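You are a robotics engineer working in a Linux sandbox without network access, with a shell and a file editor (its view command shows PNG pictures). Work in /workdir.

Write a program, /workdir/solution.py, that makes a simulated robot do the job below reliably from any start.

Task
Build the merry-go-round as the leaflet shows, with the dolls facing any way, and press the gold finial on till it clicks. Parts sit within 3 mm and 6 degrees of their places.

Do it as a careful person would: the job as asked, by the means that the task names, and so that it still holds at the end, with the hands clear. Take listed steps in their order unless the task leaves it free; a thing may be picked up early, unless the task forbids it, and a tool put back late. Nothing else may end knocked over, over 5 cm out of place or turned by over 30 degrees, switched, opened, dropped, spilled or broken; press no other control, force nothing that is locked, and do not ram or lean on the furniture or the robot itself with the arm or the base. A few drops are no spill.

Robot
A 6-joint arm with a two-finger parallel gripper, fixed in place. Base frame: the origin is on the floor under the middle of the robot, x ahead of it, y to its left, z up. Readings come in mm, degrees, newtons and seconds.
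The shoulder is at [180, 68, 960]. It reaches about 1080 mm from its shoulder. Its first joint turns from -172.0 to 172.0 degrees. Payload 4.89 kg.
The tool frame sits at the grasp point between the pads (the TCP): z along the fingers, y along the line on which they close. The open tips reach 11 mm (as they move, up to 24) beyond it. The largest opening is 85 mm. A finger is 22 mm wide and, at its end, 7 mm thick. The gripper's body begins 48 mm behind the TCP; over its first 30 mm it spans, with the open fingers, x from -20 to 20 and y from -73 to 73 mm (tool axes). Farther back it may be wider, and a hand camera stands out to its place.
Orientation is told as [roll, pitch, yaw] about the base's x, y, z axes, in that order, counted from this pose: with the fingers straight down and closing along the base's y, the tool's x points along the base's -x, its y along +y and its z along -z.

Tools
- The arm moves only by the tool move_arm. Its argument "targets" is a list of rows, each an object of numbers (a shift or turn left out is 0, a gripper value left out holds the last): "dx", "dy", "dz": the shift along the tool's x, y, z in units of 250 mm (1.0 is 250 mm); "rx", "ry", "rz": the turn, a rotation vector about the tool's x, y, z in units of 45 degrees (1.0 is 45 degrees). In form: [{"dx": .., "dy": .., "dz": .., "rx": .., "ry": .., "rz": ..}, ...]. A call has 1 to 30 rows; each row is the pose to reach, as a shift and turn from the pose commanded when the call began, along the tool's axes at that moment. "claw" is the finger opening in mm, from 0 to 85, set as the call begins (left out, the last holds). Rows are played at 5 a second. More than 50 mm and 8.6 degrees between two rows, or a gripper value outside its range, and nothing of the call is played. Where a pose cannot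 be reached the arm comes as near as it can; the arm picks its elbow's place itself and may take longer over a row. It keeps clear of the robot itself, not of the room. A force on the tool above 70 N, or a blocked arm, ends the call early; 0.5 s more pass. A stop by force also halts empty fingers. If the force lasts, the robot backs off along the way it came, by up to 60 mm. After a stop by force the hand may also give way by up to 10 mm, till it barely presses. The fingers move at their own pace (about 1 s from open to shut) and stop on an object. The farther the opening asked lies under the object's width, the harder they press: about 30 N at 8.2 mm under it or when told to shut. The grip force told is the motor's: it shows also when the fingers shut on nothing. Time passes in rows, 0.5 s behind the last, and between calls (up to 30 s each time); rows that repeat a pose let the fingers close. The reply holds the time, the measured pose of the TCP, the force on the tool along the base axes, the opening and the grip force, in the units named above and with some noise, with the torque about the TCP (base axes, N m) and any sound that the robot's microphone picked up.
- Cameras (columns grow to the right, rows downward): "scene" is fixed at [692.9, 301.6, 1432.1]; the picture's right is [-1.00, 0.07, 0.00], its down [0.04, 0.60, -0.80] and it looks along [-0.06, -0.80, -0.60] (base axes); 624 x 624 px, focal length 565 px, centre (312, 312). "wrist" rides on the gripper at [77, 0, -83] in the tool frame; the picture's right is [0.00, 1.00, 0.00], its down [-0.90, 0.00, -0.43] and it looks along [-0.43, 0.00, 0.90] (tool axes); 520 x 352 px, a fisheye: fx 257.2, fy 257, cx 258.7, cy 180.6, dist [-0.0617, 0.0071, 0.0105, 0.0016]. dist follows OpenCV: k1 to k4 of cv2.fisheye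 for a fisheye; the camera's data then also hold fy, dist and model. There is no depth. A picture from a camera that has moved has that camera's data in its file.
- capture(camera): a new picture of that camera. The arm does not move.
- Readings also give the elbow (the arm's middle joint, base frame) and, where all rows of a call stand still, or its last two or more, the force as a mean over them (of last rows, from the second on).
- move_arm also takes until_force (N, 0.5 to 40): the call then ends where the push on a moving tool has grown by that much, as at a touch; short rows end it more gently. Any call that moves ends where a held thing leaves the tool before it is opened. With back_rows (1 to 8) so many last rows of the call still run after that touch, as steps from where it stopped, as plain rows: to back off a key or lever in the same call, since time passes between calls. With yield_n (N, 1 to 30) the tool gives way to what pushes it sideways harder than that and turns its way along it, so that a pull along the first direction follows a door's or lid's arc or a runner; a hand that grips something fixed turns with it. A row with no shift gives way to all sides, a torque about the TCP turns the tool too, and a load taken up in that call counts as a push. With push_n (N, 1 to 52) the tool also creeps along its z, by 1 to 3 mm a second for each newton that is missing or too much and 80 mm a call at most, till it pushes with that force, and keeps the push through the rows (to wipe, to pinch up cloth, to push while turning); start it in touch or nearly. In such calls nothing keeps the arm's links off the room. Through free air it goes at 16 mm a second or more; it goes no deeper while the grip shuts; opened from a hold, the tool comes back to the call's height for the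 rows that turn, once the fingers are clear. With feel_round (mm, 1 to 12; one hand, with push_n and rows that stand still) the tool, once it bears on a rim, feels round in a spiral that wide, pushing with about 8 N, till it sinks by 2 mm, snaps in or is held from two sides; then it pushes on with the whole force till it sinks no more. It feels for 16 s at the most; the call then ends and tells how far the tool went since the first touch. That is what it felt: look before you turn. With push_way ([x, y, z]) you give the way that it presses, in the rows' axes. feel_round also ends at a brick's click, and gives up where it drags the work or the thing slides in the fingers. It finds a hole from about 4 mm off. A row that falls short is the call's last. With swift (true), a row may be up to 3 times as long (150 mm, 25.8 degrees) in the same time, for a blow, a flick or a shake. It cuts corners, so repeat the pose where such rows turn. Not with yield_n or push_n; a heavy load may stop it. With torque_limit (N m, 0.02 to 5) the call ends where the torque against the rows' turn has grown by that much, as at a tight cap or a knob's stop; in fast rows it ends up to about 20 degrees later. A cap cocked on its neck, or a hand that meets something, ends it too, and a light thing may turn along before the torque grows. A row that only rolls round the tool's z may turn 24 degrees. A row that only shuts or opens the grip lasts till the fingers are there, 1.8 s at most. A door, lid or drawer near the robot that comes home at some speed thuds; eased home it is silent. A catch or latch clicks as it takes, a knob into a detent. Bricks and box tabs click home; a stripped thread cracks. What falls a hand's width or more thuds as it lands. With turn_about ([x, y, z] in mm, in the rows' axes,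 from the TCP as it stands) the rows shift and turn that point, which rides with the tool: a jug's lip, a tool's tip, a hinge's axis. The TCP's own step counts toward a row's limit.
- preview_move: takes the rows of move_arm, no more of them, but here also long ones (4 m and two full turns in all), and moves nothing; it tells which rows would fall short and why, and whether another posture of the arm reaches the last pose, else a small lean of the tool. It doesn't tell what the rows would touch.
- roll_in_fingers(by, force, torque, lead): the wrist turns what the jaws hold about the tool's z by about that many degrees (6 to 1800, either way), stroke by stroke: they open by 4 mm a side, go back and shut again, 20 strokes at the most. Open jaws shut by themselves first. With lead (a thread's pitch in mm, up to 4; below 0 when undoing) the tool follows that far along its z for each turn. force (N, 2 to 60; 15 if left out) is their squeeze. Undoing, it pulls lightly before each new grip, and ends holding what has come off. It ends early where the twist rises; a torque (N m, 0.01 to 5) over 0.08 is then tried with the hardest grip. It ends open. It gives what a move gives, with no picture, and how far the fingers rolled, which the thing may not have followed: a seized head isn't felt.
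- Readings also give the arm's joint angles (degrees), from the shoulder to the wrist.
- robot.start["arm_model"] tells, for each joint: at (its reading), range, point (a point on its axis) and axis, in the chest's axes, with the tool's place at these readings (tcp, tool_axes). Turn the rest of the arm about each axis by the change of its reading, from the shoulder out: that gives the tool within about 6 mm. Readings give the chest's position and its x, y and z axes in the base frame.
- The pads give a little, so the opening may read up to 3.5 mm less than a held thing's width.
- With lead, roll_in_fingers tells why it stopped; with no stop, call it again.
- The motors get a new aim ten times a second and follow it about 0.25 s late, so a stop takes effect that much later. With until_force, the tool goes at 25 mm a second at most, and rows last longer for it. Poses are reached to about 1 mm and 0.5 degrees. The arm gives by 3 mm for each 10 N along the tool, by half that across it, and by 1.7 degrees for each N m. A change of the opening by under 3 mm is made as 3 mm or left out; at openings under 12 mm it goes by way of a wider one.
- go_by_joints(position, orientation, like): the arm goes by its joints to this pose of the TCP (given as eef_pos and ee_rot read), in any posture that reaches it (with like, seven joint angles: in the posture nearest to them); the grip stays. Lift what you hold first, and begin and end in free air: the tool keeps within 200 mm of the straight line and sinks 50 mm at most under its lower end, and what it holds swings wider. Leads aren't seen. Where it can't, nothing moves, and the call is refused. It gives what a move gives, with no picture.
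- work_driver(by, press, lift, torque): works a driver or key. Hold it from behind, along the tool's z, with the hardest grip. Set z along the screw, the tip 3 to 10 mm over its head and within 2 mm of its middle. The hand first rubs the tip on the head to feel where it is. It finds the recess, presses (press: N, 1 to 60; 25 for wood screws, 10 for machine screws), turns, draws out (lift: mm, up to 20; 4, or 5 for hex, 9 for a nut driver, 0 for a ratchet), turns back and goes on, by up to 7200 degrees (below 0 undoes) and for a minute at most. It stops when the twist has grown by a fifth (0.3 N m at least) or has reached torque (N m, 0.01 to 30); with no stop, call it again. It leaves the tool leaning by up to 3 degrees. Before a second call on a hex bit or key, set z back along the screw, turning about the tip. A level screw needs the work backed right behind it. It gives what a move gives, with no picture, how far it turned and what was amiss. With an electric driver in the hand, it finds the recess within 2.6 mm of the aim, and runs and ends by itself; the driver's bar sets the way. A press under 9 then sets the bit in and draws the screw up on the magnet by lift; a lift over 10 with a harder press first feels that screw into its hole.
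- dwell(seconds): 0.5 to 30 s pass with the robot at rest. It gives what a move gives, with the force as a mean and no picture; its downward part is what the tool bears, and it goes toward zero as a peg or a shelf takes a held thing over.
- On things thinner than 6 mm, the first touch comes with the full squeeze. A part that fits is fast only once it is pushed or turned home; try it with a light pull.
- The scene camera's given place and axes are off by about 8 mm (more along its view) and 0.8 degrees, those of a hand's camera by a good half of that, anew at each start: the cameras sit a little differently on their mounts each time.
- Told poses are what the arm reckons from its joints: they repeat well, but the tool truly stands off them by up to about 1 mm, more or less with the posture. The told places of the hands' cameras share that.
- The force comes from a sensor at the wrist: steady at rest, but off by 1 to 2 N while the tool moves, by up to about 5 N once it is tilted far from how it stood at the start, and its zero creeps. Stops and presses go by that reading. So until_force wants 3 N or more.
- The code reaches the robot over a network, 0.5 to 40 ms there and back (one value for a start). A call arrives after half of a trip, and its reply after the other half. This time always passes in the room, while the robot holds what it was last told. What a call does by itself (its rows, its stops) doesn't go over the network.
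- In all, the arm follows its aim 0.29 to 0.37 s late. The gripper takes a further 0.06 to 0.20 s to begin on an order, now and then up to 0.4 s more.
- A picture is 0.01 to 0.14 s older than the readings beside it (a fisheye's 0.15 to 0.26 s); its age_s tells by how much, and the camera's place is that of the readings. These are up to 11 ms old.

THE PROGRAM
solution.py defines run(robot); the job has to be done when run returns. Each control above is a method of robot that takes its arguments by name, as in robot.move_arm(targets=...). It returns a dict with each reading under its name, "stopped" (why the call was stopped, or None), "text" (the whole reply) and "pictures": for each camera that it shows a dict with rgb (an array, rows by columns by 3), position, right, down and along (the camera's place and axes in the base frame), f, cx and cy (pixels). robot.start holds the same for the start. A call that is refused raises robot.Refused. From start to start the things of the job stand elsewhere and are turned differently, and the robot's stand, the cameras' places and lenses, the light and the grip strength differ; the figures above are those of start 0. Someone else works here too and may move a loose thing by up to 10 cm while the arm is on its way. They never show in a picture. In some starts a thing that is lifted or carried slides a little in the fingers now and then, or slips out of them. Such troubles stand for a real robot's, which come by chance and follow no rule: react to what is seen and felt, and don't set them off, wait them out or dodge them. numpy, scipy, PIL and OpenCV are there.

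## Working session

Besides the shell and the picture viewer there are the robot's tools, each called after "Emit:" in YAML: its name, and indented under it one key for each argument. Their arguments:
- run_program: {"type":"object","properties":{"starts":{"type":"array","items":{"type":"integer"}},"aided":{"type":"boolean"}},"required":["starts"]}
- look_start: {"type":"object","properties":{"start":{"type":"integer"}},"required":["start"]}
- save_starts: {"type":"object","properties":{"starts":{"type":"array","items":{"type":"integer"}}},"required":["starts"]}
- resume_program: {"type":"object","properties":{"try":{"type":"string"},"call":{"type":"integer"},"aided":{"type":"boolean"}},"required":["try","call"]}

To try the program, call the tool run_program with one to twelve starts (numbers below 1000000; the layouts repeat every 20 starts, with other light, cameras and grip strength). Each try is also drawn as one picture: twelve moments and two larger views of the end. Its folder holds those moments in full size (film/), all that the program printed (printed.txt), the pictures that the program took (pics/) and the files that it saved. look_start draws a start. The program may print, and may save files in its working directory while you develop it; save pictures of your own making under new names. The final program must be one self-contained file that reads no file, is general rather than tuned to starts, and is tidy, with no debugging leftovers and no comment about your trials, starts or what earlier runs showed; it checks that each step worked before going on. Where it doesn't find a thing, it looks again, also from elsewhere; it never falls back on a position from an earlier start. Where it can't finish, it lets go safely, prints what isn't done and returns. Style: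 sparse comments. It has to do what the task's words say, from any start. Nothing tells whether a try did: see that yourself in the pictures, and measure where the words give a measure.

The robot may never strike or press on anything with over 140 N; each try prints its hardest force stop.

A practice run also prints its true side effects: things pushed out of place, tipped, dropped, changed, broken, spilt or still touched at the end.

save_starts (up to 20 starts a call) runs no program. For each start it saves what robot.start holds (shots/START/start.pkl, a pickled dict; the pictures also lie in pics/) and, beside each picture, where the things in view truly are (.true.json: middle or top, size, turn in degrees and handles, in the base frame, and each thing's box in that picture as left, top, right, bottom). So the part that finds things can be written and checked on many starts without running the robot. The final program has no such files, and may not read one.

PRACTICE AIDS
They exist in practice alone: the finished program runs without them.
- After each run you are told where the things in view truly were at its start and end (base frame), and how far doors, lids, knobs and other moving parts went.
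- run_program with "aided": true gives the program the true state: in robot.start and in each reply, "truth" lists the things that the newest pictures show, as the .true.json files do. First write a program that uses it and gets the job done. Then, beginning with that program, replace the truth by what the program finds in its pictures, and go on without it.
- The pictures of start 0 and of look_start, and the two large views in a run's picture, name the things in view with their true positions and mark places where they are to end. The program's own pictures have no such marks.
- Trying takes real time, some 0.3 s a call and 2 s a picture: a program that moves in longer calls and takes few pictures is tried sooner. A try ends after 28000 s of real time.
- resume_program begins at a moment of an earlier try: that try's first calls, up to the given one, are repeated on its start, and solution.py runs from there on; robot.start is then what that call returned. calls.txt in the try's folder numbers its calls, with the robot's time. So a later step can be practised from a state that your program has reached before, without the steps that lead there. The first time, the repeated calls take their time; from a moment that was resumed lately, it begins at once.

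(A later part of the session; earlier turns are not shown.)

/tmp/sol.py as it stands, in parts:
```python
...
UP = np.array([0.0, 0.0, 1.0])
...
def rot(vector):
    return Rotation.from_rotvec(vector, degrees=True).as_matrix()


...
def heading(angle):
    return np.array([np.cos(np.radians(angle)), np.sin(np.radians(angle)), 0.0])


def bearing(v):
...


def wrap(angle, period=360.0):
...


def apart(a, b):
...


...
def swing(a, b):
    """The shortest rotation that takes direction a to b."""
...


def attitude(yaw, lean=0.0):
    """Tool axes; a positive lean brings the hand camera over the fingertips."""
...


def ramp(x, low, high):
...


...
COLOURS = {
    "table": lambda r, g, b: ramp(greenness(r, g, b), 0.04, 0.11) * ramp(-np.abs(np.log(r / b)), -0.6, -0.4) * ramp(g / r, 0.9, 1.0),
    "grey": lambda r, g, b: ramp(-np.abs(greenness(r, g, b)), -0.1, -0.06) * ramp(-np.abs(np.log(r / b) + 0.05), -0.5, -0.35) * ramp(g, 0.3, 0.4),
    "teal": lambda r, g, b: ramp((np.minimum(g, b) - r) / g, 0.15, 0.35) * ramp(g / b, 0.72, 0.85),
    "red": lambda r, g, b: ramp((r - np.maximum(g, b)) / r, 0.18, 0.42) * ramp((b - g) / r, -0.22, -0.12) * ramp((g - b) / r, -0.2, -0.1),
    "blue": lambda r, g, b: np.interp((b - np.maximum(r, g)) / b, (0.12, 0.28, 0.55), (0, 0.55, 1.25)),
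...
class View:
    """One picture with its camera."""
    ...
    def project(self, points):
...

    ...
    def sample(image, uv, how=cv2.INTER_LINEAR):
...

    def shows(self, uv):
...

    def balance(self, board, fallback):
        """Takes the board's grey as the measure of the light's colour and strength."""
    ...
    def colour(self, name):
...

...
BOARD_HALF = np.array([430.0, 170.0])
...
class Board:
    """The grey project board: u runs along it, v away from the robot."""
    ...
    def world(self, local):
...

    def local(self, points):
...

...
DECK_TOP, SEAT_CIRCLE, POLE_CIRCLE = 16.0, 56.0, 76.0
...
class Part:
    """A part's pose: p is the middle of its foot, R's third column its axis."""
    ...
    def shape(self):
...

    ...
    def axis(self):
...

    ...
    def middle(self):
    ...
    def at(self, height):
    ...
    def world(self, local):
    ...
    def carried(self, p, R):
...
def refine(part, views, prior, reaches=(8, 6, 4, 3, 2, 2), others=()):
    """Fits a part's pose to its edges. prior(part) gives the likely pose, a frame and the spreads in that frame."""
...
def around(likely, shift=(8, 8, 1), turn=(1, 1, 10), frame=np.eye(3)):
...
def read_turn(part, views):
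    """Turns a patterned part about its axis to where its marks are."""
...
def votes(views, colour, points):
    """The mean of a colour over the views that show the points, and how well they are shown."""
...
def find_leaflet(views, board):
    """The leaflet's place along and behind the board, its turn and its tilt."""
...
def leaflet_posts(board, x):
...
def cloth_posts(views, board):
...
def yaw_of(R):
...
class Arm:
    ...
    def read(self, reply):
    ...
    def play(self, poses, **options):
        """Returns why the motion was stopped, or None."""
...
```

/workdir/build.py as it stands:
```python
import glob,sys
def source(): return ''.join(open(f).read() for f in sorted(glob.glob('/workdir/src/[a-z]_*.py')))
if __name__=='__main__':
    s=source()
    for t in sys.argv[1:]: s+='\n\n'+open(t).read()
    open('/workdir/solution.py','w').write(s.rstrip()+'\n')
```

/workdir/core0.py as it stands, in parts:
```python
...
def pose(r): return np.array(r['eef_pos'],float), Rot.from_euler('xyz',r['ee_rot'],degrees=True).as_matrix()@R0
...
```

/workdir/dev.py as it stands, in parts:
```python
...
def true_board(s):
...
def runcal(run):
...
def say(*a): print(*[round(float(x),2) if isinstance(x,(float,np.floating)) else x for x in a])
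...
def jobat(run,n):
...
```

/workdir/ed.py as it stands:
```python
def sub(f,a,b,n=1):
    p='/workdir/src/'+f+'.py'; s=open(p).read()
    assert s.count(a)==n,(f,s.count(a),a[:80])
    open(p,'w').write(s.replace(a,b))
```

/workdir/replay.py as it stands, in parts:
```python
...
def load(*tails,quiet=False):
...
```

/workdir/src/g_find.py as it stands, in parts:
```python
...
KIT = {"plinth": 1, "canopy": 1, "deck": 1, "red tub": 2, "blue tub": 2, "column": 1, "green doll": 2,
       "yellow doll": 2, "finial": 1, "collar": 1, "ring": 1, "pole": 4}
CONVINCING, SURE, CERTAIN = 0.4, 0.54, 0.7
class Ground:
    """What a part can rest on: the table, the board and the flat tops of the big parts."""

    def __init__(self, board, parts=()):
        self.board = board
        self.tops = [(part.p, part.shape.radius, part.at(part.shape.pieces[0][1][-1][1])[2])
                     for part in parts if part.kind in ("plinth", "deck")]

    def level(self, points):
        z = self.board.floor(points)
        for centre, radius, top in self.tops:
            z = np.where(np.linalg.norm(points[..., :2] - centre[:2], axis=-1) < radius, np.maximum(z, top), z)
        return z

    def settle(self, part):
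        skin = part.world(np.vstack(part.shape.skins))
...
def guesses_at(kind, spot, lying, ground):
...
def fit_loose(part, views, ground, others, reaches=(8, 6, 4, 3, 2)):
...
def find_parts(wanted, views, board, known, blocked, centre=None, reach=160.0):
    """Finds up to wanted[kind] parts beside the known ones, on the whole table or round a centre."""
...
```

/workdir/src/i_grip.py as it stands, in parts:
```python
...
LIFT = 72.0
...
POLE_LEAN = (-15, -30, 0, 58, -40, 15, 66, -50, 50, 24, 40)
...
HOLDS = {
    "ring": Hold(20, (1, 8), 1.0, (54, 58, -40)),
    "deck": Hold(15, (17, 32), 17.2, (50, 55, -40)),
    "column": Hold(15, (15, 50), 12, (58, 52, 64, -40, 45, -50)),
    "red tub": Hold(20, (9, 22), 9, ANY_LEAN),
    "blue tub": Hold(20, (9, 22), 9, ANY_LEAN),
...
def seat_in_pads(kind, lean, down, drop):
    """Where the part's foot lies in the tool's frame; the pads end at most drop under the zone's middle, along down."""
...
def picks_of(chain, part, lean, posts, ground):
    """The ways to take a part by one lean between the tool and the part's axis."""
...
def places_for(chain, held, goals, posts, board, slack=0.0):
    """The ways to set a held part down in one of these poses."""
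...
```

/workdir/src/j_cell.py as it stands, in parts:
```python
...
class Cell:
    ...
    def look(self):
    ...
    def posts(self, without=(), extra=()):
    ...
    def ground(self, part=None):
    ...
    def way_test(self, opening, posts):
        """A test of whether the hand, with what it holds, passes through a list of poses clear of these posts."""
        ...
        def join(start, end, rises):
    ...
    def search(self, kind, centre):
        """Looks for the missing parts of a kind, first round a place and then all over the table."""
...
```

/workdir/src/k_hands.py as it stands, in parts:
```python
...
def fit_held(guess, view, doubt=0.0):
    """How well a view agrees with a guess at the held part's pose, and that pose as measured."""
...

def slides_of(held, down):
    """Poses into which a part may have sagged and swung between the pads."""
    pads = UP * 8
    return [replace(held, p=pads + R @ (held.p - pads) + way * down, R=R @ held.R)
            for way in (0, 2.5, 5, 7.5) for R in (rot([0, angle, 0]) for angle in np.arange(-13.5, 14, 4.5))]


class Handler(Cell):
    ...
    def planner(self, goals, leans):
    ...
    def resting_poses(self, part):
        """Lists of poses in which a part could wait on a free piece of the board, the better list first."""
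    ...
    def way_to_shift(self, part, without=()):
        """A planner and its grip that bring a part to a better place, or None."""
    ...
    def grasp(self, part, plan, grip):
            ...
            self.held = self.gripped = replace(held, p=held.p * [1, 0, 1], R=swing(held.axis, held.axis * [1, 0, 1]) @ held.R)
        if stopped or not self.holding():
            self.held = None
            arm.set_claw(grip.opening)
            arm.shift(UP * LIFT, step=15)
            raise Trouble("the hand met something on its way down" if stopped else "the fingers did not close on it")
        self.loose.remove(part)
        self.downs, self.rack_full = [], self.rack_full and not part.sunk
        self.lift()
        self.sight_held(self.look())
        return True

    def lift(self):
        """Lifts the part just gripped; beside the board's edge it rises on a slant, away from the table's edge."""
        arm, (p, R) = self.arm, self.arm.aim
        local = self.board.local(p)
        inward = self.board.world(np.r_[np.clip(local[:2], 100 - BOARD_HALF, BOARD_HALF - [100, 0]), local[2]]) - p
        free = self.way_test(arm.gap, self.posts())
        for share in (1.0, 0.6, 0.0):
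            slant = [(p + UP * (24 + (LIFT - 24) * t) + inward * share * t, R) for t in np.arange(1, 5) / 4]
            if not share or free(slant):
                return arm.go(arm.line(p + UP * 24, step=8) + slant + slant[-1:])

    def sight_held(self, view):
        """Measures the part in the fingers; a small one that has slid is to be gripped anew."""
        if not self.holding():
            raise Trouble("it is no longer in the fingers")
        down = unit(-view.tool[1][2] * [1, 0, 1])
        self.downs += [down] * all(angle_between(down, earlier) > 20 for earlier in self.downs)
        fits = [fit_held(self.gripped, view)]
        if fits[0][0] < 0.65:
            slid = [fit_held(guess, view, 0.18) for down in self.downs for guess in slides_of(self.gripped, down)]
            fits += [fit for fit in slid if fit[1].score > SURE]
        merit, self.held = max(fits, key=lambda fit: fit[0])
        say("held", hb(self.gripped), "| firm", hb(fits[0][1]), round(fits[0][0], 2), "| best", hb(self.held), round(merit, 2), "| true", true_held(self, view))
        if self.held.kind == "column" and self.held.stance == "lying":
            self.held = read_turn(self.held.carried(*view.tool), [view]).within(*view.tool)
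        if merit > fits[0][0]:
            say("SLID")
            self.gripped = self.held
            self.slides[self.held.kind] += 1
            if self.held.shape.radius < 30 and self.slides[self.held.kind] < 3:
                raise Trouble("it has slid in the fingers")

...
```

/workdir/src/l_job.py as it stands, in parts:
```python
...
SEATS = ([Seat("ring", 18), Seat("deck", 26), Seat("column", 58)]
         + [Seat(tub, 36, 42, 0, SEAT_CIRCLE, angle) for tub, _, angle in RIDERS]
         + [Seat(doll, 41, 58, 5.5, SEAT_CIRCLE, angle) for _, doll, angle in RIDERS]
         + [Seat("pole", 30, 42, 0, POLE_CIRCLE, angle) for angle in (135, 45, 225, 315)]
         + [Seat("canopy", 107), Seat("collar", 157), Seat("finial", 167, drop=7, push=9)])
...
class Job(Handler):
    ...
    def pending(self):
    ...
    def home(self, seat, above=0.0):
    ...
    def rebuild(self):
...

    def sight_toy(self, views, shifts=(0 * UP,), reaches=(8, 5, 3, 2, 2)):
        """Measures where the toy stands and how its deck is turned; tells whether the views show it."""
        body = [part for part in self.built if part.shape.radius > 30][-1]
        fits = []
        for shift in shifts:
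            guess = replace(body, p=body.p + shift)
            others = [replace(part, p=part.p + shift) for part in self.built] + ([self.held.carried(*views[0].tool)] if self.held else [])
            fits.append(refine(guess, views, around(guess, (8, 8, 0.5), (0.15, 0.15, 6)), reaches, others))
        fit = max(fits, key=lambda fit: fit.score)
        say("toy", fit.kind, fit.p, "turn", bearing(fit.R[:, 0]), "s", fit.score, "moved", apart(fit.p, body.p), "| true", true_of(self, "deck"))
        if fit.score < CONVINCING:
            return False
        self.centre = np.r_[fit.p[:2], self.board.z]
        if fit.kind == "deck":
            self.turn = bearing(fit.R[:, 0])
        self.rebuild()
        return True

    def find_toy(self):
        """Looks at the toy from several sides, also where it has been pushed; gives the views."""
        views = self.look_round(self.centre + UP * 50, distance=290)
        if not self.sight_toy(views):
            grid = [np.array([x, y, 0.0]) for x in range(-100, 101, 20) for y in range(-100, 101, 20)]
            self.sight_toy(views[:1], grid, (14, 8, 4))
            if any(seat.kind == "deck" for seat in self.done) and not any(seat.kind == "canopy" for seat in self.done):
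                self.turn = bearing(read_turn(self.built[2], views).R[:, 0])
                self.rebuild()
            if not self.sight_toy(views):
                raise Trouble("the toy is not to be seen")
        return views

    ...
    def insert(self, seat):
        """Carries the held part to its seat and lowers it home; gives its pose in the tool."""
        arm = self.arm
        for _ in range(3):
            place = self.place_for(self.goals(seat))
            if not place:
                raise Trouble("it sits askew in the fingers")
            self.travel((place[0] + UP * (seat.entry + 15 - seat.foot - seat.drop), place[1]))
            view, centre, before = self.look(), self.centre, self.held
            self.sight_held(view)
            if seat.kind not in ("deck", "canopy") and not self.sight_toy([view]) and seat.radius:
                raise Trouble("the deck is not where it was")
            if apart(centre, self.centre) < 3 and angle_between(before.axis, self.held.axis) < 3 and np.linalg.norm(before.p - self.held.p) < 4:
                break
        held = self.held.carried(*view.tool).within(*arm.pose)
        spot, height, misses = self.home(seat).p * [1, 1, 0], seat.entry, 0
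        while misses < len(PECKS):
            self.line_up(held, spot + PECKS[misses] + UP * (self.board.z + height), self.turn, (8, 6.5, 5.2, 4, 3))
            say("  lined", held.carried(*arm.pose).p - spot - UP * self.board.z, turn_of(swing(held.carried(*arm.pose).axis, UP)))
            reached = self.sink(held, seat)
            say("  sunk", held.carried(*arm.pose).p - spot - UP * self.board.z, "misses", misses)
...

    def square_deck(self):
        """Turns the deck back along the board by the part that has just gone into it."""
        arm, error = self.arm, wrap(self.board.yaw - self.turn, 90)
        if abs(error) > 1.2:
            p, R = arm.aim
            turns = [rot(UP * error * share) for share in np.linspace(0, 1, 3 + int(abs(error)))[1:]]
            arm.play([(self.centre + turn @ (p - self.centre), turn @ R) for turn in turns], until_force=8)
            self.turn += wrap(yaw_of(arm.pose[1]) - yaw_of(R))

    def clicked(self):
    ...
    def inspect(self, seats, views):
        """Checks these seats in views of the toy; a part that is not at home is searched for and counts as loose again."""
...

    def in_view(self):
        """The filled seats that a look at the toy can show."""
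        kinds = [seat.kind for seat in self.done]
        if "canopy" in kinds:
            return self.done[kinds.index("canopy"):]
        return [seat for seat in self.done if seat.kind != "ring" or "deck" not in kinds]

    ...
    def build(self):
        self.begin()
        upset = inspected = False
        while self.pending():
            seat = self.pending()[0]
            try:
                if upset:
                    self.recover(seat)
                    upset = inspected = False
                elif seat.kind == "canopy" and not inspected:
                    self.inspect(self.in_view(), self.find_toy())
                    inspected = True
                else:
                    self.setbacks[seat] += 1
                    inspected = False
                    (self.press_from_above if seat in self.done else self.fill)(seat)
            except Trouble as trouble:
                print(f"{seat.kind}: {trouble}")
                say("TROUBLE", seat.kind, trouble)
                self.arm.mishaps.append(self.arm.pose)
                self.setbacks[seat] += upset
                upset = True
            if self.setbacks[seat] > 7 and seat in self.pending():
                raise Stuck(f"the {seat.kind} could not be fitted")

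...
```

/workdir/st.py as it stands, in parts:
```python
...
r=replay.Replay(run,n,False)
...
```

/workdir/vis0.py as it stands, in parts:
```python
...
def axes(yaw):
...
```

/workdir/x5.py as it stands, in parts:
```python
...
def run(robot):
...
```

```bash
cd /workdir; ./py st.py 017_start45 475 >/dev/null; cat > /tmp/d1.py <<'E'
from dev import *
j=jobat('017_start45',475)
seat=[s for s in SEATS if s.kind=='pole'][-1]
print(j.held, [ (p.kind,p.p.round(),p.stance,round(p.score,2)) for p in j.loose], j.centre)
j.held=None
pole=[p for p in j.loose if p.kind=='pole']
if not pole:
    pole=[Part('pole',np.array([554,-435,752.5]),rot(UP*45)@rot([0,90,0]),1.0,'lying')]; j.loose+=pole
part=pole[0]
plan=j.planner(j.goals(seat),HOLDS['pole'].leans)
for lean in POLE_LEAN:
    pk=picks_of(j.arm.chain,part,lean,j.posts([part]),j.ground(part))
    print(lean,len(pk),[ (round(g.cost,1),g.held.p.round(0).tolist(),len(places_for(j.arm.chain,g.held,j.goals(seat),j.posts([part]),j.board))) for g in pk[:4]])
for goals in j.resting_poses(part):
    for g in goals[:12 if g_l(goals) else 1] if False else goals[:(12 if goals[0].stance=='lying' else 1)]:
        t=time.time(); r=plan(g,[part]); print(g.stance,g.middle.round(),round(bearing(g.axis)),r and round(r.cost,1),round(time.time()-t,1))
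E
./py /tmp/d1.py
```

```text
None [('canopy', array([ 437., -772.,  747.]), 'upright', np.float64(0.88)), ('collar', array([ 245., -807.,  748.]), 'upright', np.float64(0.69)), ('pole', array([ 554., -436.,  753.]), 'lying', 1.0)] [ 598.71 -580.06  747.54]
-15 0 []
-30 0 []
0 0 []
58 0 []
-40 0 []
15 0 []
66 0 []
-50 0 []
50 0 []
24 0 []
40 0 []
lying [ 575. -400.  753.] 0 None 0.1
lying [ 575. -400.  753.] 30 None 0.1
lying [ 575. -400.  753.] 60 None 0.1
lying [ 575. -400.  753.] 90 None 0.1
lying [ 575. -400.  753.] 120 None 0.1
lying [ 575. -400.  753.] 150 None 0.1
lying [ 575. -400.  753.] 180 None 0.1
lying [ 575. -400.  753.] -150 None 0.1
lying [ 575. -400.  753.] -120 None 0.1
lying [ 575. -400.  753.] -90 None 0.1
lying [ 575. -400.  753.] -60 None 0.1
lying [ 575. -400.  753.] -30 None 0.1
upright [ 575. -400.  790.] 0 5.9 0.2
```

```bash
cd /workdir; cat > t_slip.py <<'E'
from dev import *
import re,sys
for f in sorted(sum([glob.glob(f'runs/{r}_start*/trace.txt') for r in sys.argv[1:]],[])):
    L=open(f).read().split('\n'); run=f.split('/')[1]; b=true_board(int(run.split('start')[1])); kind=None
    for i,l in enumerate(L):
        if l.startswith('pick'): kind=re.match(r'pick (.*?) (upright|lying|leaning)',l)[1]; at=np.array(re.search(r'\[(.*?)\]',l)[1].split(),float)
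        if l.startswith('  #') and 'left the tool' in l:
            p=np.array(json.loads(re.search(r'(\[[^\]]*\]) \[[^\]]*\] F',l)[1]))
            nxt=next((m for m in L[i:] if m.startswith('pick '+kind)),None)
            fd=next((m for m in L[i:i+400] if m.startswith('   found '+kind) and float(m.split()[-1])>.54),None)
            q=fd and np.array(re.search(r'\[(.*?)\]',fd)[1].split(),float)
            print(run,kind,'from',b.local(at)[:2].round(),'slip at',b.local(p).round(),'->',None if fd is None else (b.local(q).round(),round(apart(p,q)),fd.split('[')[0].split()[-1]))
E
./py t_slip.py 014 015 016 017 | sed 's/array//g'
```

```text
014_start29 red tub from [-225. -109.] slip at [-227. -108.  234.] -> (([-226., -106.,    0.]), 2, 'upright')
014_start29 green doll from [350.  24.] slip at [ 42.  -6. 110.] -> (([128., -24.,  13.]), 88, 'lying')
014_start29 pole from [-386.  -14.] slip at [-229.   40.  138.] -> (([-202.,   -2.,    9.]), 49, 'lying')
014_start34 pole from [-385.   29.] slip at [-111.   -3.  136.] -> (([-131.,   28.,   10.]), 37, 'lying')
014_start36 pole from [-385.  120.] slip at [-220.   70.  189.] -> (([-315.,   97.,    4.]), 99, 'lying')
015_start27 red tub from [-383. -137.] slip at [-261.  -68.  105.] -> (([-341., -112.,    0.]), 91, 'upright')
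015_start30 yellow doll from [ 275. -115.] slip at [ 273. -117.  235.] -> (([ 278., -116.,    0.]), 5, 'upright')
015_start39 deck from [-231.   55.] slip at [-224.   62.  107.] -> (([-231.,   54.,    0.]), 11, 'upright')
015_start40 canopy from [235.  54.] slip at [237.  54. 127.] -> (([235.,  53.,  -1.]), 3, 'upright')
016_start45 deck from [-228.   55.] slip at [-222.   47.  220.] -> None
016_start45 red tub from [-233. -169.] slip at [-234. -169.  102.] -> None
016_start68 red tub from [-200. -171.] slip at [-34. -34. 214.] -> (([-96., -75.,  20.]), 75, 'lying')
016_start68 blue tub from [-44. -93.] slip at [-45. -94. 204.] -> (([-44., -94.,  -0.]), 2, 'upright')
017_start45 pole from [-384.   30.] slip at [-190.   53.  189.] -> (([-186.,  101.,    6.]), 48, 'lying')
017_start45 pole from [-68. -91.] slip at [-128.  -90.   73.] -> (([-71., -91.,  -0.]), 57, 'upright')
017_start47 collar from [338. -70.] slip at [ -1.  43. 218.] -> None
017_start71 red tub from [-423. -135.] slip at [-60.  46. 107.] -> (([-125.,   16.,   -0.]), 71, 'upright')
017_start71 pole from [-386.   30.] slip at [-106.   72.  191.] -> (([-107.,  125.,    6.]), 53, 'lying')
017_start71 collar from [395. -68.] slip at [206. -28. 165.] -> (([287., -53.,   0.]), 85, 'upright')
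017_start74 deck from [-228.   27.] slip at [-227.   20.  114.] -> (([-228.,   27.,   -0.]), 8, 'upright')
017_start77 ring from [397.  32.] slip at [330.  27.  96.] -> (([346.,  35.,   1.]), 18, 'upright')
017_start77 pole from [-386.  -14.] slip at [-98.  80. 136.] -> (([-158.,   45.,    7.]), 69, 'lying')
017_start77 canopy from [221.  62.] slip at [220.  60. 128.] -> (([220.,  61.,   0.]), 1, 'upright')
```

```bash
cd /workdir; cat > /tmp/c1.py <<'E'
from dev import *
import re
out=[]
for f in sorted(glob.glob('runs/01[5-7]_start*/trace.txt')):
    run=f.split('/')[1]; L=open(f).read().split('\n'); n=None; hit=None
    for l in L:
        m=re.match(r'  #(\d+) capture',l)
        if m: n=int(m[1])
        if l.startswith('pick finial lying') and not hit: hit=(n,np.array(re.search(r'\[(.*?)\]',l)[1].split(),float))
    if run=='017_start45': hit=(1070,np.array([192,-766,761.]))
    if not hit: continue
    V,b=runcal(run); p=hit[1]
    ks=[k for k in V if k<=hit[0]+(8 if run=='017_start45' else 0) and V[k].shows(V[k].project(p[None]))[0] and np.linalg.norm(V[k].p-p)<430]
    ks=ks[:2]+ks[-1:] if run!='017_start45' else ks[:2]+[1070,1072,1074,1077]
    for k in ks: V[k].maps={}
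    out.append((run,p,b.x,[V[k] for k in ks]))
pickle.dump([(r,p,x,[v.__dict__ for v in vs]) for r,p,x,vs in out],open('/tmp/fin.pkl','wb'))
print(len(out))
E
time ./py /tmp/c1.py
```

```text
30
real	0m39.710s
user	0m35.949s
sys	0m3.591s
```

```bash
cd /workdir; cat > /tmp/c2.py <<'E'
from dev import *
D=pickle.load(open('/tmp/fin.pkl','rb'))
def mk(d):
    v=View.__new__(View); v.__dict__.update(d); v.maps={}; return v
rows=[]; ims=[]
for run,p,x,vs in D:
    b=Board(x); vs=[mk(d) for d in vs]; g=Ground(b)
    best=max((fit_loose(q,vs,g,[]) for s in [p+heading(a)*14 for a in range(0,360,60)] for q in guesses_at('finial',s*[1,1,0]+UP*760,True,g) if apart(q.p,p)<9),key=lambda f:f.score)
    for v in vs:
        pts=best.at(12)+7*np.array([heading(a) for a in range(0,360,30)]+[UP*0]); uv=v.project(pts); v.colour('yellow'); r,gg,bb=v.sample(v.maps['rgb'],uv).T
        y=COLOURS['yellow'](r,gg,bb)
        rows.append((y.mean(),run,np.percentile((r-bb)/r,[10,50]).round(2),np.percentile((gg-bb)/r,[10,50]).round(2),np.median(r).round(1),v.grey.round(),round(best.score,2),v,best))
rows.sort(key=lambda r:r[0])
for r in rows[:12]+rows[len(rows)//2:len(rows)//2+2]: print(round(r[0],2),*r[1:7])
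pickle.dump([(r[1],r[7].__dict__,(r[8].p,r[8].R)) for r in rows],open('/tmp/fin2.pkl','wb'))
E
./py /tmp/c2.py
```

```text
0.09 017_start45 [0.24 0.33] [0.18 0.24] 1.3 [180. 166. 162.] 0.31
0.19 015_start27 [0.34 0.39] [0.21 0.26] 1.7 [128. 132. 135.] 0.26
0.45 015_start27 [0.4  0.49] [0.26 0.32] 1.6 [139. 142. 144.] 0.26
0.49 015_start27 [0.46 0.52] [0.31 0.39] 1.6 [148. 154. 158.] 0.26
0.53 017_start45 [0.34 0.52] [0.23 0.38] 1.4 [149. 135. 130.] 0.31
0.53 017_start45 [0.39 0.54] [0.29 0.42] 1.4 [169. 154. 150.] 0.31
0.54 017_start45 [0.37 0.54] [0.24 0.4 ] 1.4 [161. 149. 148.] 0.31
0.65 017_start45 [0.42 0.58] [0.27 0.45] 1.4 [163. 151. 148.] 0.31
0.79 016_start59 [0.48 0.68] [0.33 0.5 ] 2.1 [99. 93. 95.] 0.7
0.82 017_start74 [0.48 0.66] [0.31 0.46] 2.0 [116. 124. 142.] 0.53
0.88 016_start64 [0.49 0.7 ] [0.33 0.49] 2.0 [106. 112. 127.] 0.44
0.88 017_start77 [0.52 0.72] [0.34 0.5 ] 2.1 [105. 114. 124.] 0.47
0.98 016_start55 [0.64 0.79] [0.42 0.55] 1.9 [ 96. 109. 121.] 0.71
0.98 015_start25 [0.62 0.74] [0.42 0.52] 1.8 [113. 124. 140.] 0.52
```

```bash
cd /workdir; cat > t_yellow.py <<'E'
from dev import *
import re,sys,dev
OLD=lambda r, g, b: ramp((r - b) / r, 0.4, 0.62) * ramp((g - b) / r, 0.16, 0.3)
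NEW=lambda r, g, b: 0.6*OLD(r,g,b)+0.5*ramp((r - b) / r, 0.16, 0.3) * ramp((g - b) / r, 0.08, 0.16)*ramp(r/g,0.95,1.05)
runs=[f.split('/')[1] for f in sorted(glob.glob('runs/01[5-7]_start*/trace.txt'))][int(sys.argv[1])::2]
for run in runs:
    if run in ('016_start45','016_start47','016_start49','016_start50','016_start60'): continue
    V,b=runcal(run); vs=[V[k] for k in sorted(V)[:7]]
    for v in vs: v.balance(b,vs[-1].grey)
    fx=np.vstack([leaflet_posts(b,find_leaflet(vs,b)),cloth_posts(vs,b)])
    base=find_parts(Counter({k:n for k,n in KIT.items() if k not in('finial','yellow doll','ring','pole')}),vs,b,[],fx)
    s=run[:3]+run[9:]
    for f in (OLD,NEW):
        COLOURS['yellow']=f
        for v in vs: v.maps.pop('yellow',None)
        got=find_parts(Counter({'finial':2,'yellow doll':3}),vs,b,base,fx)
        s+=' | '+' '.join(f"{p.kind[0]}{p.score:.2f}@{int(b.local(p.middle)[0])},{int(b.local(p.middle)[1])}" for p in sorted(got,key=lambda p:p.kind))
    print(s,flush=True)
E
(./py t_yellow.py 0 > /tmp/y0.txt 2>&1 &); ./py t_yellow.py 1 > /tmp/y1.txt 2>&1; sleep 20; cat /tmp/y0.txt /tmp/y1.txt | sort
```

```text
01517 | f0.80@332,-154 y0.76@106,-115 y0.73@150,-89 | f0.83@332,-154 f0.45@-378,115 y0.77@106,-115 y0.73@150,-89
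01525 | f0.81@413,-116 y0.81@53,144 y0.77@232,-61 | f0.82@413,-116 y0.81@53,144 y0.76@232,-61
01527 | y0.59@9,-86 y0.57@291,-97 | f0.80@382,-104 y0.63@9,-86 y0.63@291,-98 y0.41@-377,112
01530 | f0.78@454,38 y0.78@273,-114 y0.75@31,-100 | f0.81@454,38 f0.46@-377,116 y0.78@273,-114 y0.75@31,-100
01531 | f0.83@385,-157 y0.71@59,168 y0.57@108,95 | f0.83@385,-157 y0.71@59,168 y0.68@108,95
01533 | f0.58@399,-131 y0.74@185,-81 y0.64@63,-104 | f0.81@403,-137 y0.75@185,-81 y0.71@63,-104
01535 | f0.70@445,-75 y0.78@201,-107 y0.76@158,-88 | f0.73@445,-75 f0.44@-377,113 y0.78@201,-107 y0.76@158,-88
01538 | f0.82@401,-128 y0.78@128,-80 y0.76@82,-94 | f0.84@401,-128 y0.78@128,-80 y0.76@82,-94
01539 | f0.59@471,45 y0.63@178,-87 y0.61@64,-118 | f0.77@477,52 y0.68@64,-119 y0.66@178,-87
01540 | f0.80@379,-75 y0.78@192,-64 y0.75@279,-75 | f0.80@379,-75 f0.46@-378,116 y0.78@192,-64 y0.74@279,-75
01541 | f0.83@368,-45 y0.79@262,-94 y0.78@89,-93 | f0.86@368,-45 y0.79@262,-94 y0.78@89,-93
01546 | f0.75@416,-116 y0.73@292,-112 y0.71@233,-99 | f0.81@416,-116 y0.73@292,-112 y0.71@233,-99
01653 | f0.79@403,-137 y0.81@63,-103 y0.79@185,-80 | f0.79@403,-137 y0.81@63,-103 y0.79@185,-80
01655 | f0.68@445,-75 y0.77@202,-107 y0.76@158,-87 | f0.75@446,-74 y0.77@202,-107 y0.76@158,-87
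01658 | f0.83@401,-128 y0.76@128,-81 y0.75@83,-95 | f0.84@401,-128 y0.76@128,-81 y0.75@83,-95
01659 | f0.54@483,46 y0.70@178,-87 y0.62@64,-118 | f0.71@472,49 f0.46@-376,116 y0.73@178,-88 y0.72@64,-119
01661 | f0.83@368,-45 y0.81@261,-94 y0.80@89,-92 | f0.83@368,-45 y0.81@261,-94 y0.80@89,-92 y0.45@-524,249
01664 | f0.77@369,-66 y0.76@-35,145 y0.75@261,-74 | f0.82@369,-66 y0.76@-35,145 y0.75@261,-74
01668 | f0.80@324,41 y0.77@119,-75 y0.74@32,-104 | f0.82@324,41 y0.77@119,-75 y0.74@32,-104
01745 | y0.59@232,-61 | f0.68@413,-117 y0.62@53,143 y0.61@232,-61
01747 | f0.73@382,-104 y0.72@291,-98 y0.65@10,-87 | f0.79@382,-103 y0.73@291,-98 y0.65@10,-87 y0.40@-379,106
01749 | f0.79@447,-138 y0.77@178,-64 y0.75@-1,-80 | f0.77@447,-138 y0.77@178,-64 y0.75@-1,-80 y0.41@-376,109
01750 | f0.83@455,38 y0.77@274,-114 y0.73@31,-100 | f0.87@455,38 y0.77@274,-114 y0.73@31,-100
01760 | f0.82@379,-75 y0.77@278,-75 y0.77@191,-64 | f0.82@379,-75 y0.77@278,-75 y0.77@191,-64
01762 | f0.85@403,-68 y0.78@297,-67 y0.77@87,-70 | f0.85@403,-68 y0.78@297,-67 y0.77@87,-70
01763 | f0.79@394,62 y0.81@108,90 y0.77@236,-98 | f0.82@394,62 y0.81@108,90 y0.76@236,-98
01771 | f0.86@385,-156 y0.81@109,96 y0.77@58,169 | f0.86@385,-156 y0.81@109,96 y0.77@58,169
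01772 | f0.83@420,-63 y0.84@274,-115 y0.83@-58,-72 y0.40@-368,109 | f0.85@420,-63 y0.84@274,-115 y0.83@-58,-72 y0.44@-524,283
01774 | f0.68@420,-18 y0.78@58,-98 y0.78@52,141 | f0.77@420,-18 y0.78@58,-98 y0.78@52,141
01776 | f0.79@302,-66 y0.81@-50,-95 y0.78@274,-114 | f0.82@302,-66 y0.81@-50,-95 y0.78@274,-114 y0.41@-378,109
01777 | f0.80@332,-153 y0.74@149,-89 y0.72@106,-115 | f0.85@332,-153 f0.45@-378,115 y0.74@149,-89 y0.72@106,-115
```

```bash
cd /workdir; grep -h "^plinth" runs/01[5-7]_start*/trace.txt | sed 's/.*missing//' | sort | uniq -c; cat > /tmp/s1.py <<'E'
import re,glob,collections,numpy as np
S=collections.defaultdict(list); T=collections.defaultdict(list); I=collections.defaultdict(list)
for f in sorted(glob.glob('runs/01[67]_start*/trace.txt')):
    prev=''
    for l in open(f):
        m=re.match(r'pick (.*?) (upright|lying|leaning) .*? s ([\d.]+)',l)
        if m: S[m[1]].append((float(m[3]),f[5:16]))
        m=re.match(r'toy (\w+) .*?turn (\S+) s (\S+) moved (\S+) \| true \[\(\[.*?\], (\S+),',l)
        if m:
            err=(float(m[2])-float(m[5])+45)%90-45
            T[m[1]].append((float(m[3]),round(err,1) if m[1]=='deck' else 0,f[5:16]))
        m=re.match(r'sits (.*?) [\d.]+ s (\S+) off \[(.*?)\] tilt (\S+)',l)
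        if m and '017_start76' not in f: I[m[1]].append((float(m[2]),np.linalg.norm(np.array(m[3].split(),float)).round(1),float(m[4])))
for k,v in S.items(): print('pick',k,[x for x in sorted(v)[:3]])
for k,v in T.items():
    good=[x for x in v if abs(x[1])<4]; bad=[x for x in v if abs(x[1])>=4]
    print('toy',k,len(good),np.percentile([x[0] for x in good],[0,1,5,20,50]).round(2),'bad',sorted(bad)[::-1][:6])
for k,v in I.items(): print('sits',k,len(v),np.percentile([x[0] for x in v],[0,2,10,50]).round(2),'off',np.percentile([x[1] for x in v],[50,90,98]).round(1))
E
./py /tmp/s1.py
```

```text
      1  {'finial': 1}
      2  {'yellow doll': 1, 'finial': 1}
     33  {}
pick ring [(0.75, '016_start47'), (0.75, '017_start47'), (0.76, '017_start77')]
pick deck [(0.55, '016_start45'), (0.55, '017_start45'), (0.57, '016_start45')]
pick column [(0.67, '017_start45'), (0.69, '016_start45'), (0.81, '016_start47')]
pick red tub [(0.78, '016_start58'), (0.79, '017_start47'), (0.8, '016_start49')]
pick blue tub [(0.75, '017_start76'), (0.76, '017_start47'), (0.76, '017_start47')]
pick yellow doll [(0.66, '017_start45'), (0.71, '016_start47'), (0.71, '017_start45')]
pick green doll [(0.6, '017_start45'), (0.65, '017_start47'), (0.69, '016_start47')]
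pick pole [(0.61, '017_start45'), (0.71, '016_start49'), (0.71, '017_start49')]
pick canopy [(0.83, '016_start59'), (0.88, '016_start47'), (0.88, '017_start45')]
pick collar [(0.65, '016_start55'), (0.66, '016_start47'), (0.66, '017_start50')]
pick finial [(0.66, '017_start49'), (0.76, '016_start47'), (0.77, '016_start59')]
toy plinth 50 [0.   0.   0.   0.66 0.83] bad []
toy deck 660 [0.   0.   0.64 0.81 0.87] bad [(0.58, 36.7, '017_start76'), (0.57, 42.5, '017_start76'), (0.55, 39.3, '017_start76'), (0.52, 25.5, '017_start76'), (0.47, 44.5, '017_start76'), (0.47, 43.9, '017_start76')]
toy canopy 121 [0.   0.   0.14 0.51 0.77] bad []
sits ring 23 [0.65 0.66 0.69 0.78] off [0.5 0.7 1. ]
sits deck 62 [0.44 0.5  0.7  0.84] off [0.5 0.9 1.1]
sits column 62 [0.49 0.5  0.55 0.66] off [0.5 0.8 1.2]
sits red tub 121 [0.08 0.1  0.43 0.52] off [0.7 1.5 3.7]
sits blue tub 111 [0.13 0.59 0.64 0.76] off [0.6 1.  1.4]
sits yellow doll 110 [0.39 0.41 0.48 0.59] off [0.6 1.2 2.1]
sits green doll 110 [0.36 0.47 0.55 0.67] off [0.8 1.3 2.1]
sits pole 203 [0.06 0.26 0.54 0.67] off [0.5 0.9 4. ]
sits canopy 33 [0.59 0.59 0.6  0.9 ] off [0.1 0.6 0.8]
sits collar 32 [0.   0.   0.54 0.68] off [0.4 1.  1.3]
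sits finial 24 [0.   0.   0.58 0.68] off [0.5 2.2 4.8]
```

```bash
cd /workdir; cat > /tmp/e2.py <<'E'
from ed import sub
sub('b_view','''    "yellow": lambda r, g, b: ramp((r - b) / r, 0.4, 0.62) * ramp((g - b) / r, 0.16, 0.3),''',
'''    "yellow": lambda r, g, b: (0.6 * ramp((r - b) / r, 0.4, 0.62) * ramp((g - b) / r, 0.16, 0.3)
                               + 0.5 * ramp((r - b) / r, 0.16, 0.3) * ramp((g - b) / r, 0.08, 0.16) * ramp(r / g, 0.95, 1.05)),''')
sub('i_grip','POLE_LEAN = (-15, -30, 0, 58, -40, 15, 66, -50, 50, 24, 40)','POLE_LEAN = (-15, -30, 0, 58, -40, 15, 66, -50, 50, 24, 40, 80, 75)')
sub('i_grip','LYING_LEAN = (90, -90, 70, 110, -70, -110,','LYING_LEAN = (90, -90, 78, 70, 110, -70, -110,')
sub('k_hands','''return lists[::-1] if part.kind in ("pole", "finial") else lists''','''return lists[::-1] if part.kind == "finial" else lists''')
E
./py /tmp/e2.py; for r in 016_start49 016_start58 016_start61 016_start64 016_start55; do n=$(grep "=====.*pole.*315" runs/$r/trace.txt | head -1 | awk '{print $NF}'); ./py st.py $r $n >/dev/null 2>&1 && echo -n "$r:$n "; done > /tmp/states.txt; cat /tmp/states.txt; cat > /tmp/d2.py <<'E'
from dev import *
rng=np.random.default_rng(1)
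for item in ['017_start45:475']+open('/tmp/states.txt').read().split():
    run,n=item.split(':'); j=jobat(run,int(n)); j.held=None; j.loose=[p for p in j.loose if p.kind!='pole']; full=[s for s in SEATS if s.kind!='pole' and s.foot<100]
    res=Counter()
    poles=[s for s in SEATS if s.kind=='pole']
    for k,seat in enumerate(poles):
        j.done=full+poles[:k]; j.rebuild()
        for _ in range(4):
            while True:
                spot=j.board.world([rng.uniform(-350,0),rng.uniform(-120,130),5])
                if (np.linalg.norm(j.posts()[:,:2]-spot[:2],axis=1)-j.posts()[:,2]).min()>50: break
            ax=heading(rng.uniform(0,360)); part=Part('pole',spot-42*ax,swing(UP,ax),1.0,'lying'); j.loose.append(part)
            g=j.planner(j.goals(seat),POLE_LEAN)(part)
            if g: res[f'direct {np.degrees(np.arctan2(g.held.axis[0],-g.held.axis[2])):.0f}']+=1
            else:
                w=j.way_to_shift(part); res['none' if not w else f'shift {np.degrees(np.arctan2(w[1].held.axis[0],-w[1].held.axis[2])):.0f}']+=1
            j.loose.remove(part)
    print(run,dict(res))
for lean in (66,70,75,78,80): print(lean,seat_in_pads('pole',lean,-(rot([0,90,0])@attitude(0,lean))[2],4.0))
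E
./py /tmp/d2.py
```

```text
016_start49:498 016_start58:389 016_start61:382 016_start64:428 016_start55:427 017_start45 {'shift 78': 4, 'direct 75': 8, 'direct 80': 4}
016_start49 {'shift 78': 8, 'direct 75': 4, 'direct 80': 4}
016_start58 {'shift 78': 8, 'direct 75': 4, 'direct 80': 4}
016_start61 {'shift 78': 8, 'direct 80': 8}
016_start64 {'shift 78': 4, 'direct 80': 8, 'direct 75': 4}
016_start55 {'shift 78': 4, 'direct 80': 8, 'direct 75': 4}
66 (array([-46.68,  -0.  ,  30.5 ]), np.float64(1.6413303651446387))
70 (array([-46.98,   0.  ,  27.76]), np.float64(1.6062408780351953))
75 (array([-48.3,   0. ,  20.6]), np.float64(1.566990303695052))
78 (array([-48.91,   0.  ,  14.56]), np.float64(1.546962603385449))
80 (array([-49.24,   0.  ,   9.34]), np.float64(1.5353880006803968))
```

```bash
cd /workdir; cat > /tmp/e3.py <<'E'
from ed import sub
# lift: clear of the rack before slanting, rows of bounded length
sub('k_hands','''    def lift(self):
        """Lifts the part just gripped; beside the board's edge it rises on a slant, away from the table's edge."""
        arm, (p, R) = self.arm, self.arm.aim
        local = self.board.local(p)
        inward = self.board.world(np.r_[np.clip(local[:2], 100 - BOARD_HALF, BOARD_HALF - [100, 0]), local[2]]) - p
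        free = self.way_test(arm.gap, self.posts())
        for share in (1.0, 0.6, 0.0):
            slant = [(p + UP * (24 + (LIFT - 24) * t) + inward * share * t, R) for t in np.arange(1, 5) / 4]
''','''    def lift(self, straight):
        """Lifts the part just gripped; beside the board's edge it rises on a slant, away from the table's edge."""
        arm, (p, R) = self.arm, self.arm.aim
        local = self.board.local(p)[:2]
        inward = self.board.axes[:, :2] @ np.clip(np.clip(local, 100 - BOARD_HALF, BOARD_HALF - [100, 0]) - local, -90, 90)
        free = self.way_test(arm.gap, self.posts())
        for share in (0.0,) if straight else (1.0, 0.6, 0.0):
            slant = [(p + UP * (24 + (LIFT - 24) * t) + inward * share * t, R) for t in np.arange(1, 5) / 4]
''')
sub('k_hands','self.lift()','self.lift(straight=part.sunk > 0)')
# far slides
sub('k_hands','''def slides_of(held, down):
    """Poses into which a part may have sagged and swung between the pads."""
    pads = UP * 8
    return [replace(held, p=pads + R @ (held.p - pads) + way * down, R=R @ held.R)
            for way in (0, 2.5, 5, 7.5) for R''','''def slides_of(held, down, farthest):
    """Poses into which a part may have sagged and swung between the pads."""
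    pads = UP * 8
    return [replace(held, p=pads + R @ (held.p - pads) + way * down, R=R @ held.R)
            for way in np.arange(0, farthest, 2.5) for R''')
sub('k_hands','''            slid = [fit_held(guess, view, 0.18) for down in self.downs for guess in slides_of(self.gripped, down)]
''','''            farthest = 24 if fits[0][1].score < CONVINCING and self.gripped.shape.height > 40 else 8
            slid = [fit_held(guess, view, 0.18) for down in self.downs for guess in slides_of(self.gripped, down, farthest)]
''')
# poles standing in the deck's holes
sub('g_find','''    """What a part can rest on: the table, the board and the flat tops of the big parts."""
''','''    """What a part can rest on: the table, the board, the flat tops of the big parts and the floors of the pole holes."""
''')
sub('g_find','''                     for part in parts if part.kind in ("plinth", "deck")]
''','''                     for part in parts if part.kind in ("plinth", "deck")]
        self.holes = [part.world(POLE_CIRCLE * heading(45 + 90 * i) + 4 * UP) for part in parts if part.kind == "deck" for i in range(4)]
''')
sub('g_find','''np.maximum(z, top), z)
        return z''','''np.maximum(z, top), z)
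        for hole in self.holes:
            z = np.where(np.linalg.norm(points[..., :2] - hole[:2], axis=-1) < 6, hole[2], z)
        return z''')
# a spun deck
sub('l_job','''        body = [part for part in self.built if part.shape.radius > 30][-1]
        fits = []
        for shift in shifts:
            guess = replace(body, p=body.p + shift)
            others = [replace(part, p=part.p + shift) for part in self.built] + ([self.held.carried(*views[0].tool)] if self.held else [])
            fits.append(refine(guess, views, around(guess, (8, 8, 0.5), (0.15, 0.15, 6)), reaches, others))
        fit = max(fits, key=lambda fit: fit.score)
''','''        def fitted(shift, spin=0.0):
            R = rot(UP * spin)
            toy = [part.carried(self.centre + shift - R @ self.centre, R) for part in self.built]
            body = [part for part in toy if part.shape.radius > 30][-1]
            others = toy + ([self.held.carried(*views[0].tool)] if self.held else [])
            return refine(body, views, around(body, (8, 8, 0.5), (0.15, 0.15, 6)), reaches, others)

        fit = max(map(fitted, shifts), key=lambda fit: fit.score)
        spin = self.spin_of(fit, views) if fit.kind == "deck" else 0.0
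        if abs(spin) > 6:
            say("  spin?", spin, fit.score)
            fit = max(fit, fitted((fit.p - self.centre) * [1, 1, 0], spin), key=lambda fit: fit.score)
''')
sub('l_job','''"moved", apart(fit.p, body.p),''','''"moved", apart(fit.p, self.centre),''')
sub('l_job','''    def sight_toy(self,''','''    def spin_of(self, deck, views):
        """How far the deck seems to have spun: by the colours of its riders or, without any, by its holes."""
        riders = [part for part in self.built if part.kind.endswith(("tub", "doll"))]
        if not riders:
            return wrap(bearing(read_turn(deck, views).R[:, 0]) - self.turn)
        spins = np.arange(-180.0, 180, 2)
        merit = -np.abs(spins) / 1000
        for part in riders:
            rim = part.world(np.array([0.8 * part.shape.radius * heading(angle) + 21 * UP for angle in range(0, 360, 30)]))
            points = deck.p * [1, 1, 0] + (rim - self.centre * [1, 1, 0]) @ rot(spins[:, None] * UP).transpose(0, 2, 1)
            merit += votes(views, part.shape.colour, points)[0].mean(1)
        return spins[merit.argmax()]

    def sight_toy(self,''')
sub('l_job','''            if any(seat.kind == "deck" for seat in self.done) and not any(seat.kind == "canopy" for seat in self.done):
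                self.turn = bearing(read_turn(self.built[2], views).R[:, 0])
                self.rebuild()
''','')
sub('l_job','''            view, centre, before = self.look(), self.centre, self.held
''','''            view, home, before = self.look(), self.home(seat), self.held
''')
sub('l_job','''            if apart(centre, self.centre) < 3 and angle''','''            if apart(home.p, self.home(seat).p) < 4 and angle''')
sub('l_job','''        """Turns the deck back along the board by the part that has just gone into it."""
        arm, error = self.arm, wrap(self.board.yaw - self.turn, 90)
        if abs(error) > 1.2:
            p, R = arm.aim
            turns = [rot(UP * error * share) for share in np.linspace(0, 1, 3 + int(abs(error)))[1:]]
            arm.play([(self.centre + turn @ (p - self.centre), turn @ R) for turn in turns], until_force=8)
            self.turn += wrap(yaw_of(arm.pose[1]) - yaw_of(R))
''','''        """Turns the deck back along the board, as far as there is room, by the part that has just gone into it."""
        arm, (p, R), error = self.arm, self.arm.aim, self.askew()
        if abs(error) > 1.2:
            turns = [rot(UP * error * share) for share in np.linspace(0, 1, 3 + int(abs(error)))[1:]]
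            poses = [(self.centre + turn @ (p - self.centre), turn @ R) for turn in turns]
            free = self.way_test(arm.gap, self.posts(self.built))
            poses = poses[:5] + list(itertools.takewhile(lambda pose: free([pose, (pose[0] + UP * 60, pose[1])]), poses[5:]))
            arm.play(poses, until_force=8)
            self.turn += wrap(yaw_of(arm.pose[1]) - yaw_of(R))
''')
sub('l_job','''    def square_deck(self):''','''    def askew(self):
        return wrap(self.board.yaw - self.turn, 180)

    def square_deck(self):''')
sub('l_job','''                    self.inspect(self.in_view(), self.find_toy())
                    inspected = True
''','''                    self.check_deck()
                    inspected = True
''')
sub('l_job','''    def in_view(self):''','''    def check_deck(self):
        """Inspects all that the canopy will cover; a deck that has spun is to be turned back by setting a pole anew."""
        self.inspect(self.in_view(), self.find_toy())
        if abs(self.askew()) > 4 and self.pending()[0].kind == "canopy":
            poles = [seat for seat in self.done if seat.kind == "pole"]
            seat = min(poles, key=lambda seat: self.setbacks[seat])
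            self.done.remove(seat)
            self.rebuild()
            self.loose.append(self.home(seat))

    def in_view(self):''')
E
./py /tmp/e3.py; cat > /tmp/d3.py <<'E'
from dev import *
import dev,subprocess
for run,n,cap in (('017_start76',288,289),('017_start76',286,287)):
    subprocess.run(['./py','st.py',run,str(n)],capture_output=True)
    j=jobat(run,n); V,b=runcal(run); v=V[cap]; j.robot.truth=v.truth
    if j.held is None: print('no held'); continue
    j.gripped=Part('green doll',np.array([9.2,0,38.2]),j.held.R); j.downs=[]; j.arm.gap=20.1
    t=time.time()
    try: j.sight_held(v)
    except Trouble as e: print('Trouble',e)
    print(time.time()-t)
    if cap==289: j.sight_toy([v]); print(j.turn)
E
./py /tmp/d3.py
```

```text
held foot[ 9.2  0.  38.2] lean-15.2 s0.00 | firm foot[10.2  0.2 38. ] lean-15.3 s0.16 0.11 | best foot[13.2 -0.2 59.9] lean-12.1 s0.70 0.48 | true ('[ 2.6 -0.6 -4.8]', 5)
SLID
Trouble it has slid in the fingers
0.6670374870300293
  spin? -28.0 0.51
toy deck [ 495.64 -403.1   772.92] turn -162.96 s 0.86 moved 1.17 | true [([495.0, -403.0, 790.0], 17.0, 0)]
-162.95500813707588
held foot[ 9.2  0.  38.2] lean-15.0 s0.00 | firm foot[10.9  0.3 38.1] lean-15.2 s0.21 0.05 | best foot[12.9 -0.  59.9] lean-11.7 s0.76 0.54 | true ('[ 2.9  0.6 -4.6]', 4)
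SLID
Trouble it has slid in the fingers
0.7318427562713623
```

```bash
cd /workdir; grep -l TEST runs/017_start*/trace.txt; for s in $(grep -l TEST runs/017_start*/trace.txt); do echo $s; n=$(grep -n "=====.*finial" $s | tail -1 | cut -d: -f1); [ -n "$n" ] && tail -n +$n $s | grep "sunk\|snap\|TROUBLE\|until_force': 34\|sits" | cut -c1-190; done; for k in finial; do ./py t_peck.py "$k" 017 | awk '{printf "%s:%s ", $1,$3}'; echo; done
```

```text
runs/017_start62/trace.txt
runs/017_start71/trace.txt
runs/017_start74/trace.txt
runs/017_start77/trace.txt
runs/017_start62/trace.txt
  sunk [  0.27  -0.01 178.67] misses 0
  sunk [  0.44   0.54 177.33] misses 1
  sunk [  0.62   0.15 173.87] misses 2
sits finial 0.0 s 0.66 off [-1.26 -1.42 -1.04] tilt 0.04 turn 
  #483 t838.6 n30 {'until_force': 34} [497.3, -547.7, 974.4] [-0.1, 0.1, -125.7] F [-0.4, 0.3, 6.8] g 0.0 35.1    
  #484 t840.3 n5 {'until_force': 34} [497.4, -547.7, 973.3] [0.0, 0.0, -125.7] F [-1.0, 1.7, 14.8] g 0.0 35.5   ['heard: snap'] 
runs/017_start71/trace.txt
  sunk [ -0.04   0.27 173.56] misses 0
sits finial 0.0 s 0.68 off [-0.26 -1.67 -0.8 ] tilt 0.05 turn 
  #539 t931.0 n30 {'until_force': 34} [533.7, -441.1, 974.8] [0.0, -0.2, -105.7] F [-0.2, 0.9, 8.7] g 0.0 16.8    
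  #540 t932.8 n5 {'until_force': 34} [534.2, -441.5, 973.7] [0.0, -0.2, -105.7] F [-0.9, 1.6, 15.0] g 0.0 16.4   ['heard: snap'] 
runs/017_start74/trace.txt
  sunk [  0.23  -0.28 178.2 ] misses 0
  sunk [  0.39   0.28 173.86] misses 1
sits finial 0.0 s 0.62 off [-1.92  0.3  -1.05] tilt 0.07 turn 
  #640 t1026.2 n30 {'until_force': 34} [670.8, -513.4, 974.6] [0.2, 0.5, 175.9] F [0.6, -0.1, 5.1] g 0.0 16.9    
  #641 t1027.8 n5 {'until_force': 34} [670.5, -513.5, 973.7] [0.3, 0.6, 175.9] F [-0.3, 0.4, 12.6] g 0.0 16.6   ['heard: snap'] 
runs/017_start77/trace.txt
  sunk [ -0.21   0.01 173.47] misses 0
sits finial 0.0 s 0.58 off [0.4  0.16 0.23] tilt 0.09 turn 
  #603 t1041.6 n30 {'until_force': 34} [637.0, -547.3, 978.5] [0.3, 0.1, -135.2] F [-1.1, 0.6, 12.9] g 0.0 25.7    
  #604 t1043.3 n5 {'until_force': 34} [636.8, -547.2, 977.8] [0.5, 0.0, -135.2] F [-2.1, 0.0, 20.4] g 0.0 25.8    
TROUBLE finial it did not click
sits canopy 0.0 s 0.61 off [ 0.18  0.03 -0.46] tilt 0.33 turn 0.0
sits collar 0.0 s 0.56 off [ 0.51 -0.44 -0.51] tilt 0.02 turn 
sits finial 0.0 s 0.6 off [-0.11 -0.21 -6.17] tilt 0.68 turn 
sits finial 0.0 s 0.59 off [-0.48  0.73 -2.98] tilt 0.07 turn 
  #621 t1071.2 n30 {'until_force': 34} [634.7, -541.7, 974.8] [-0.2, -0.1, 30.2] F [-0.4, 1.0, 6.2] g 0.0 25.9    
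  #622 t1072.9 n5 {'until_force': 34} [634.4, -541.7, 973.6] [-0.4, -0.2, 30.2] F [-0.6, 1.7, 13.5] g 0.0 25.4   ['heard: snap'] 
017_start49:3 017_start50:3 017_start60:1 017_start62:3 017_start63:3 017_start71:1 017_start72:1 017_start74:2 017_start77:1 
```

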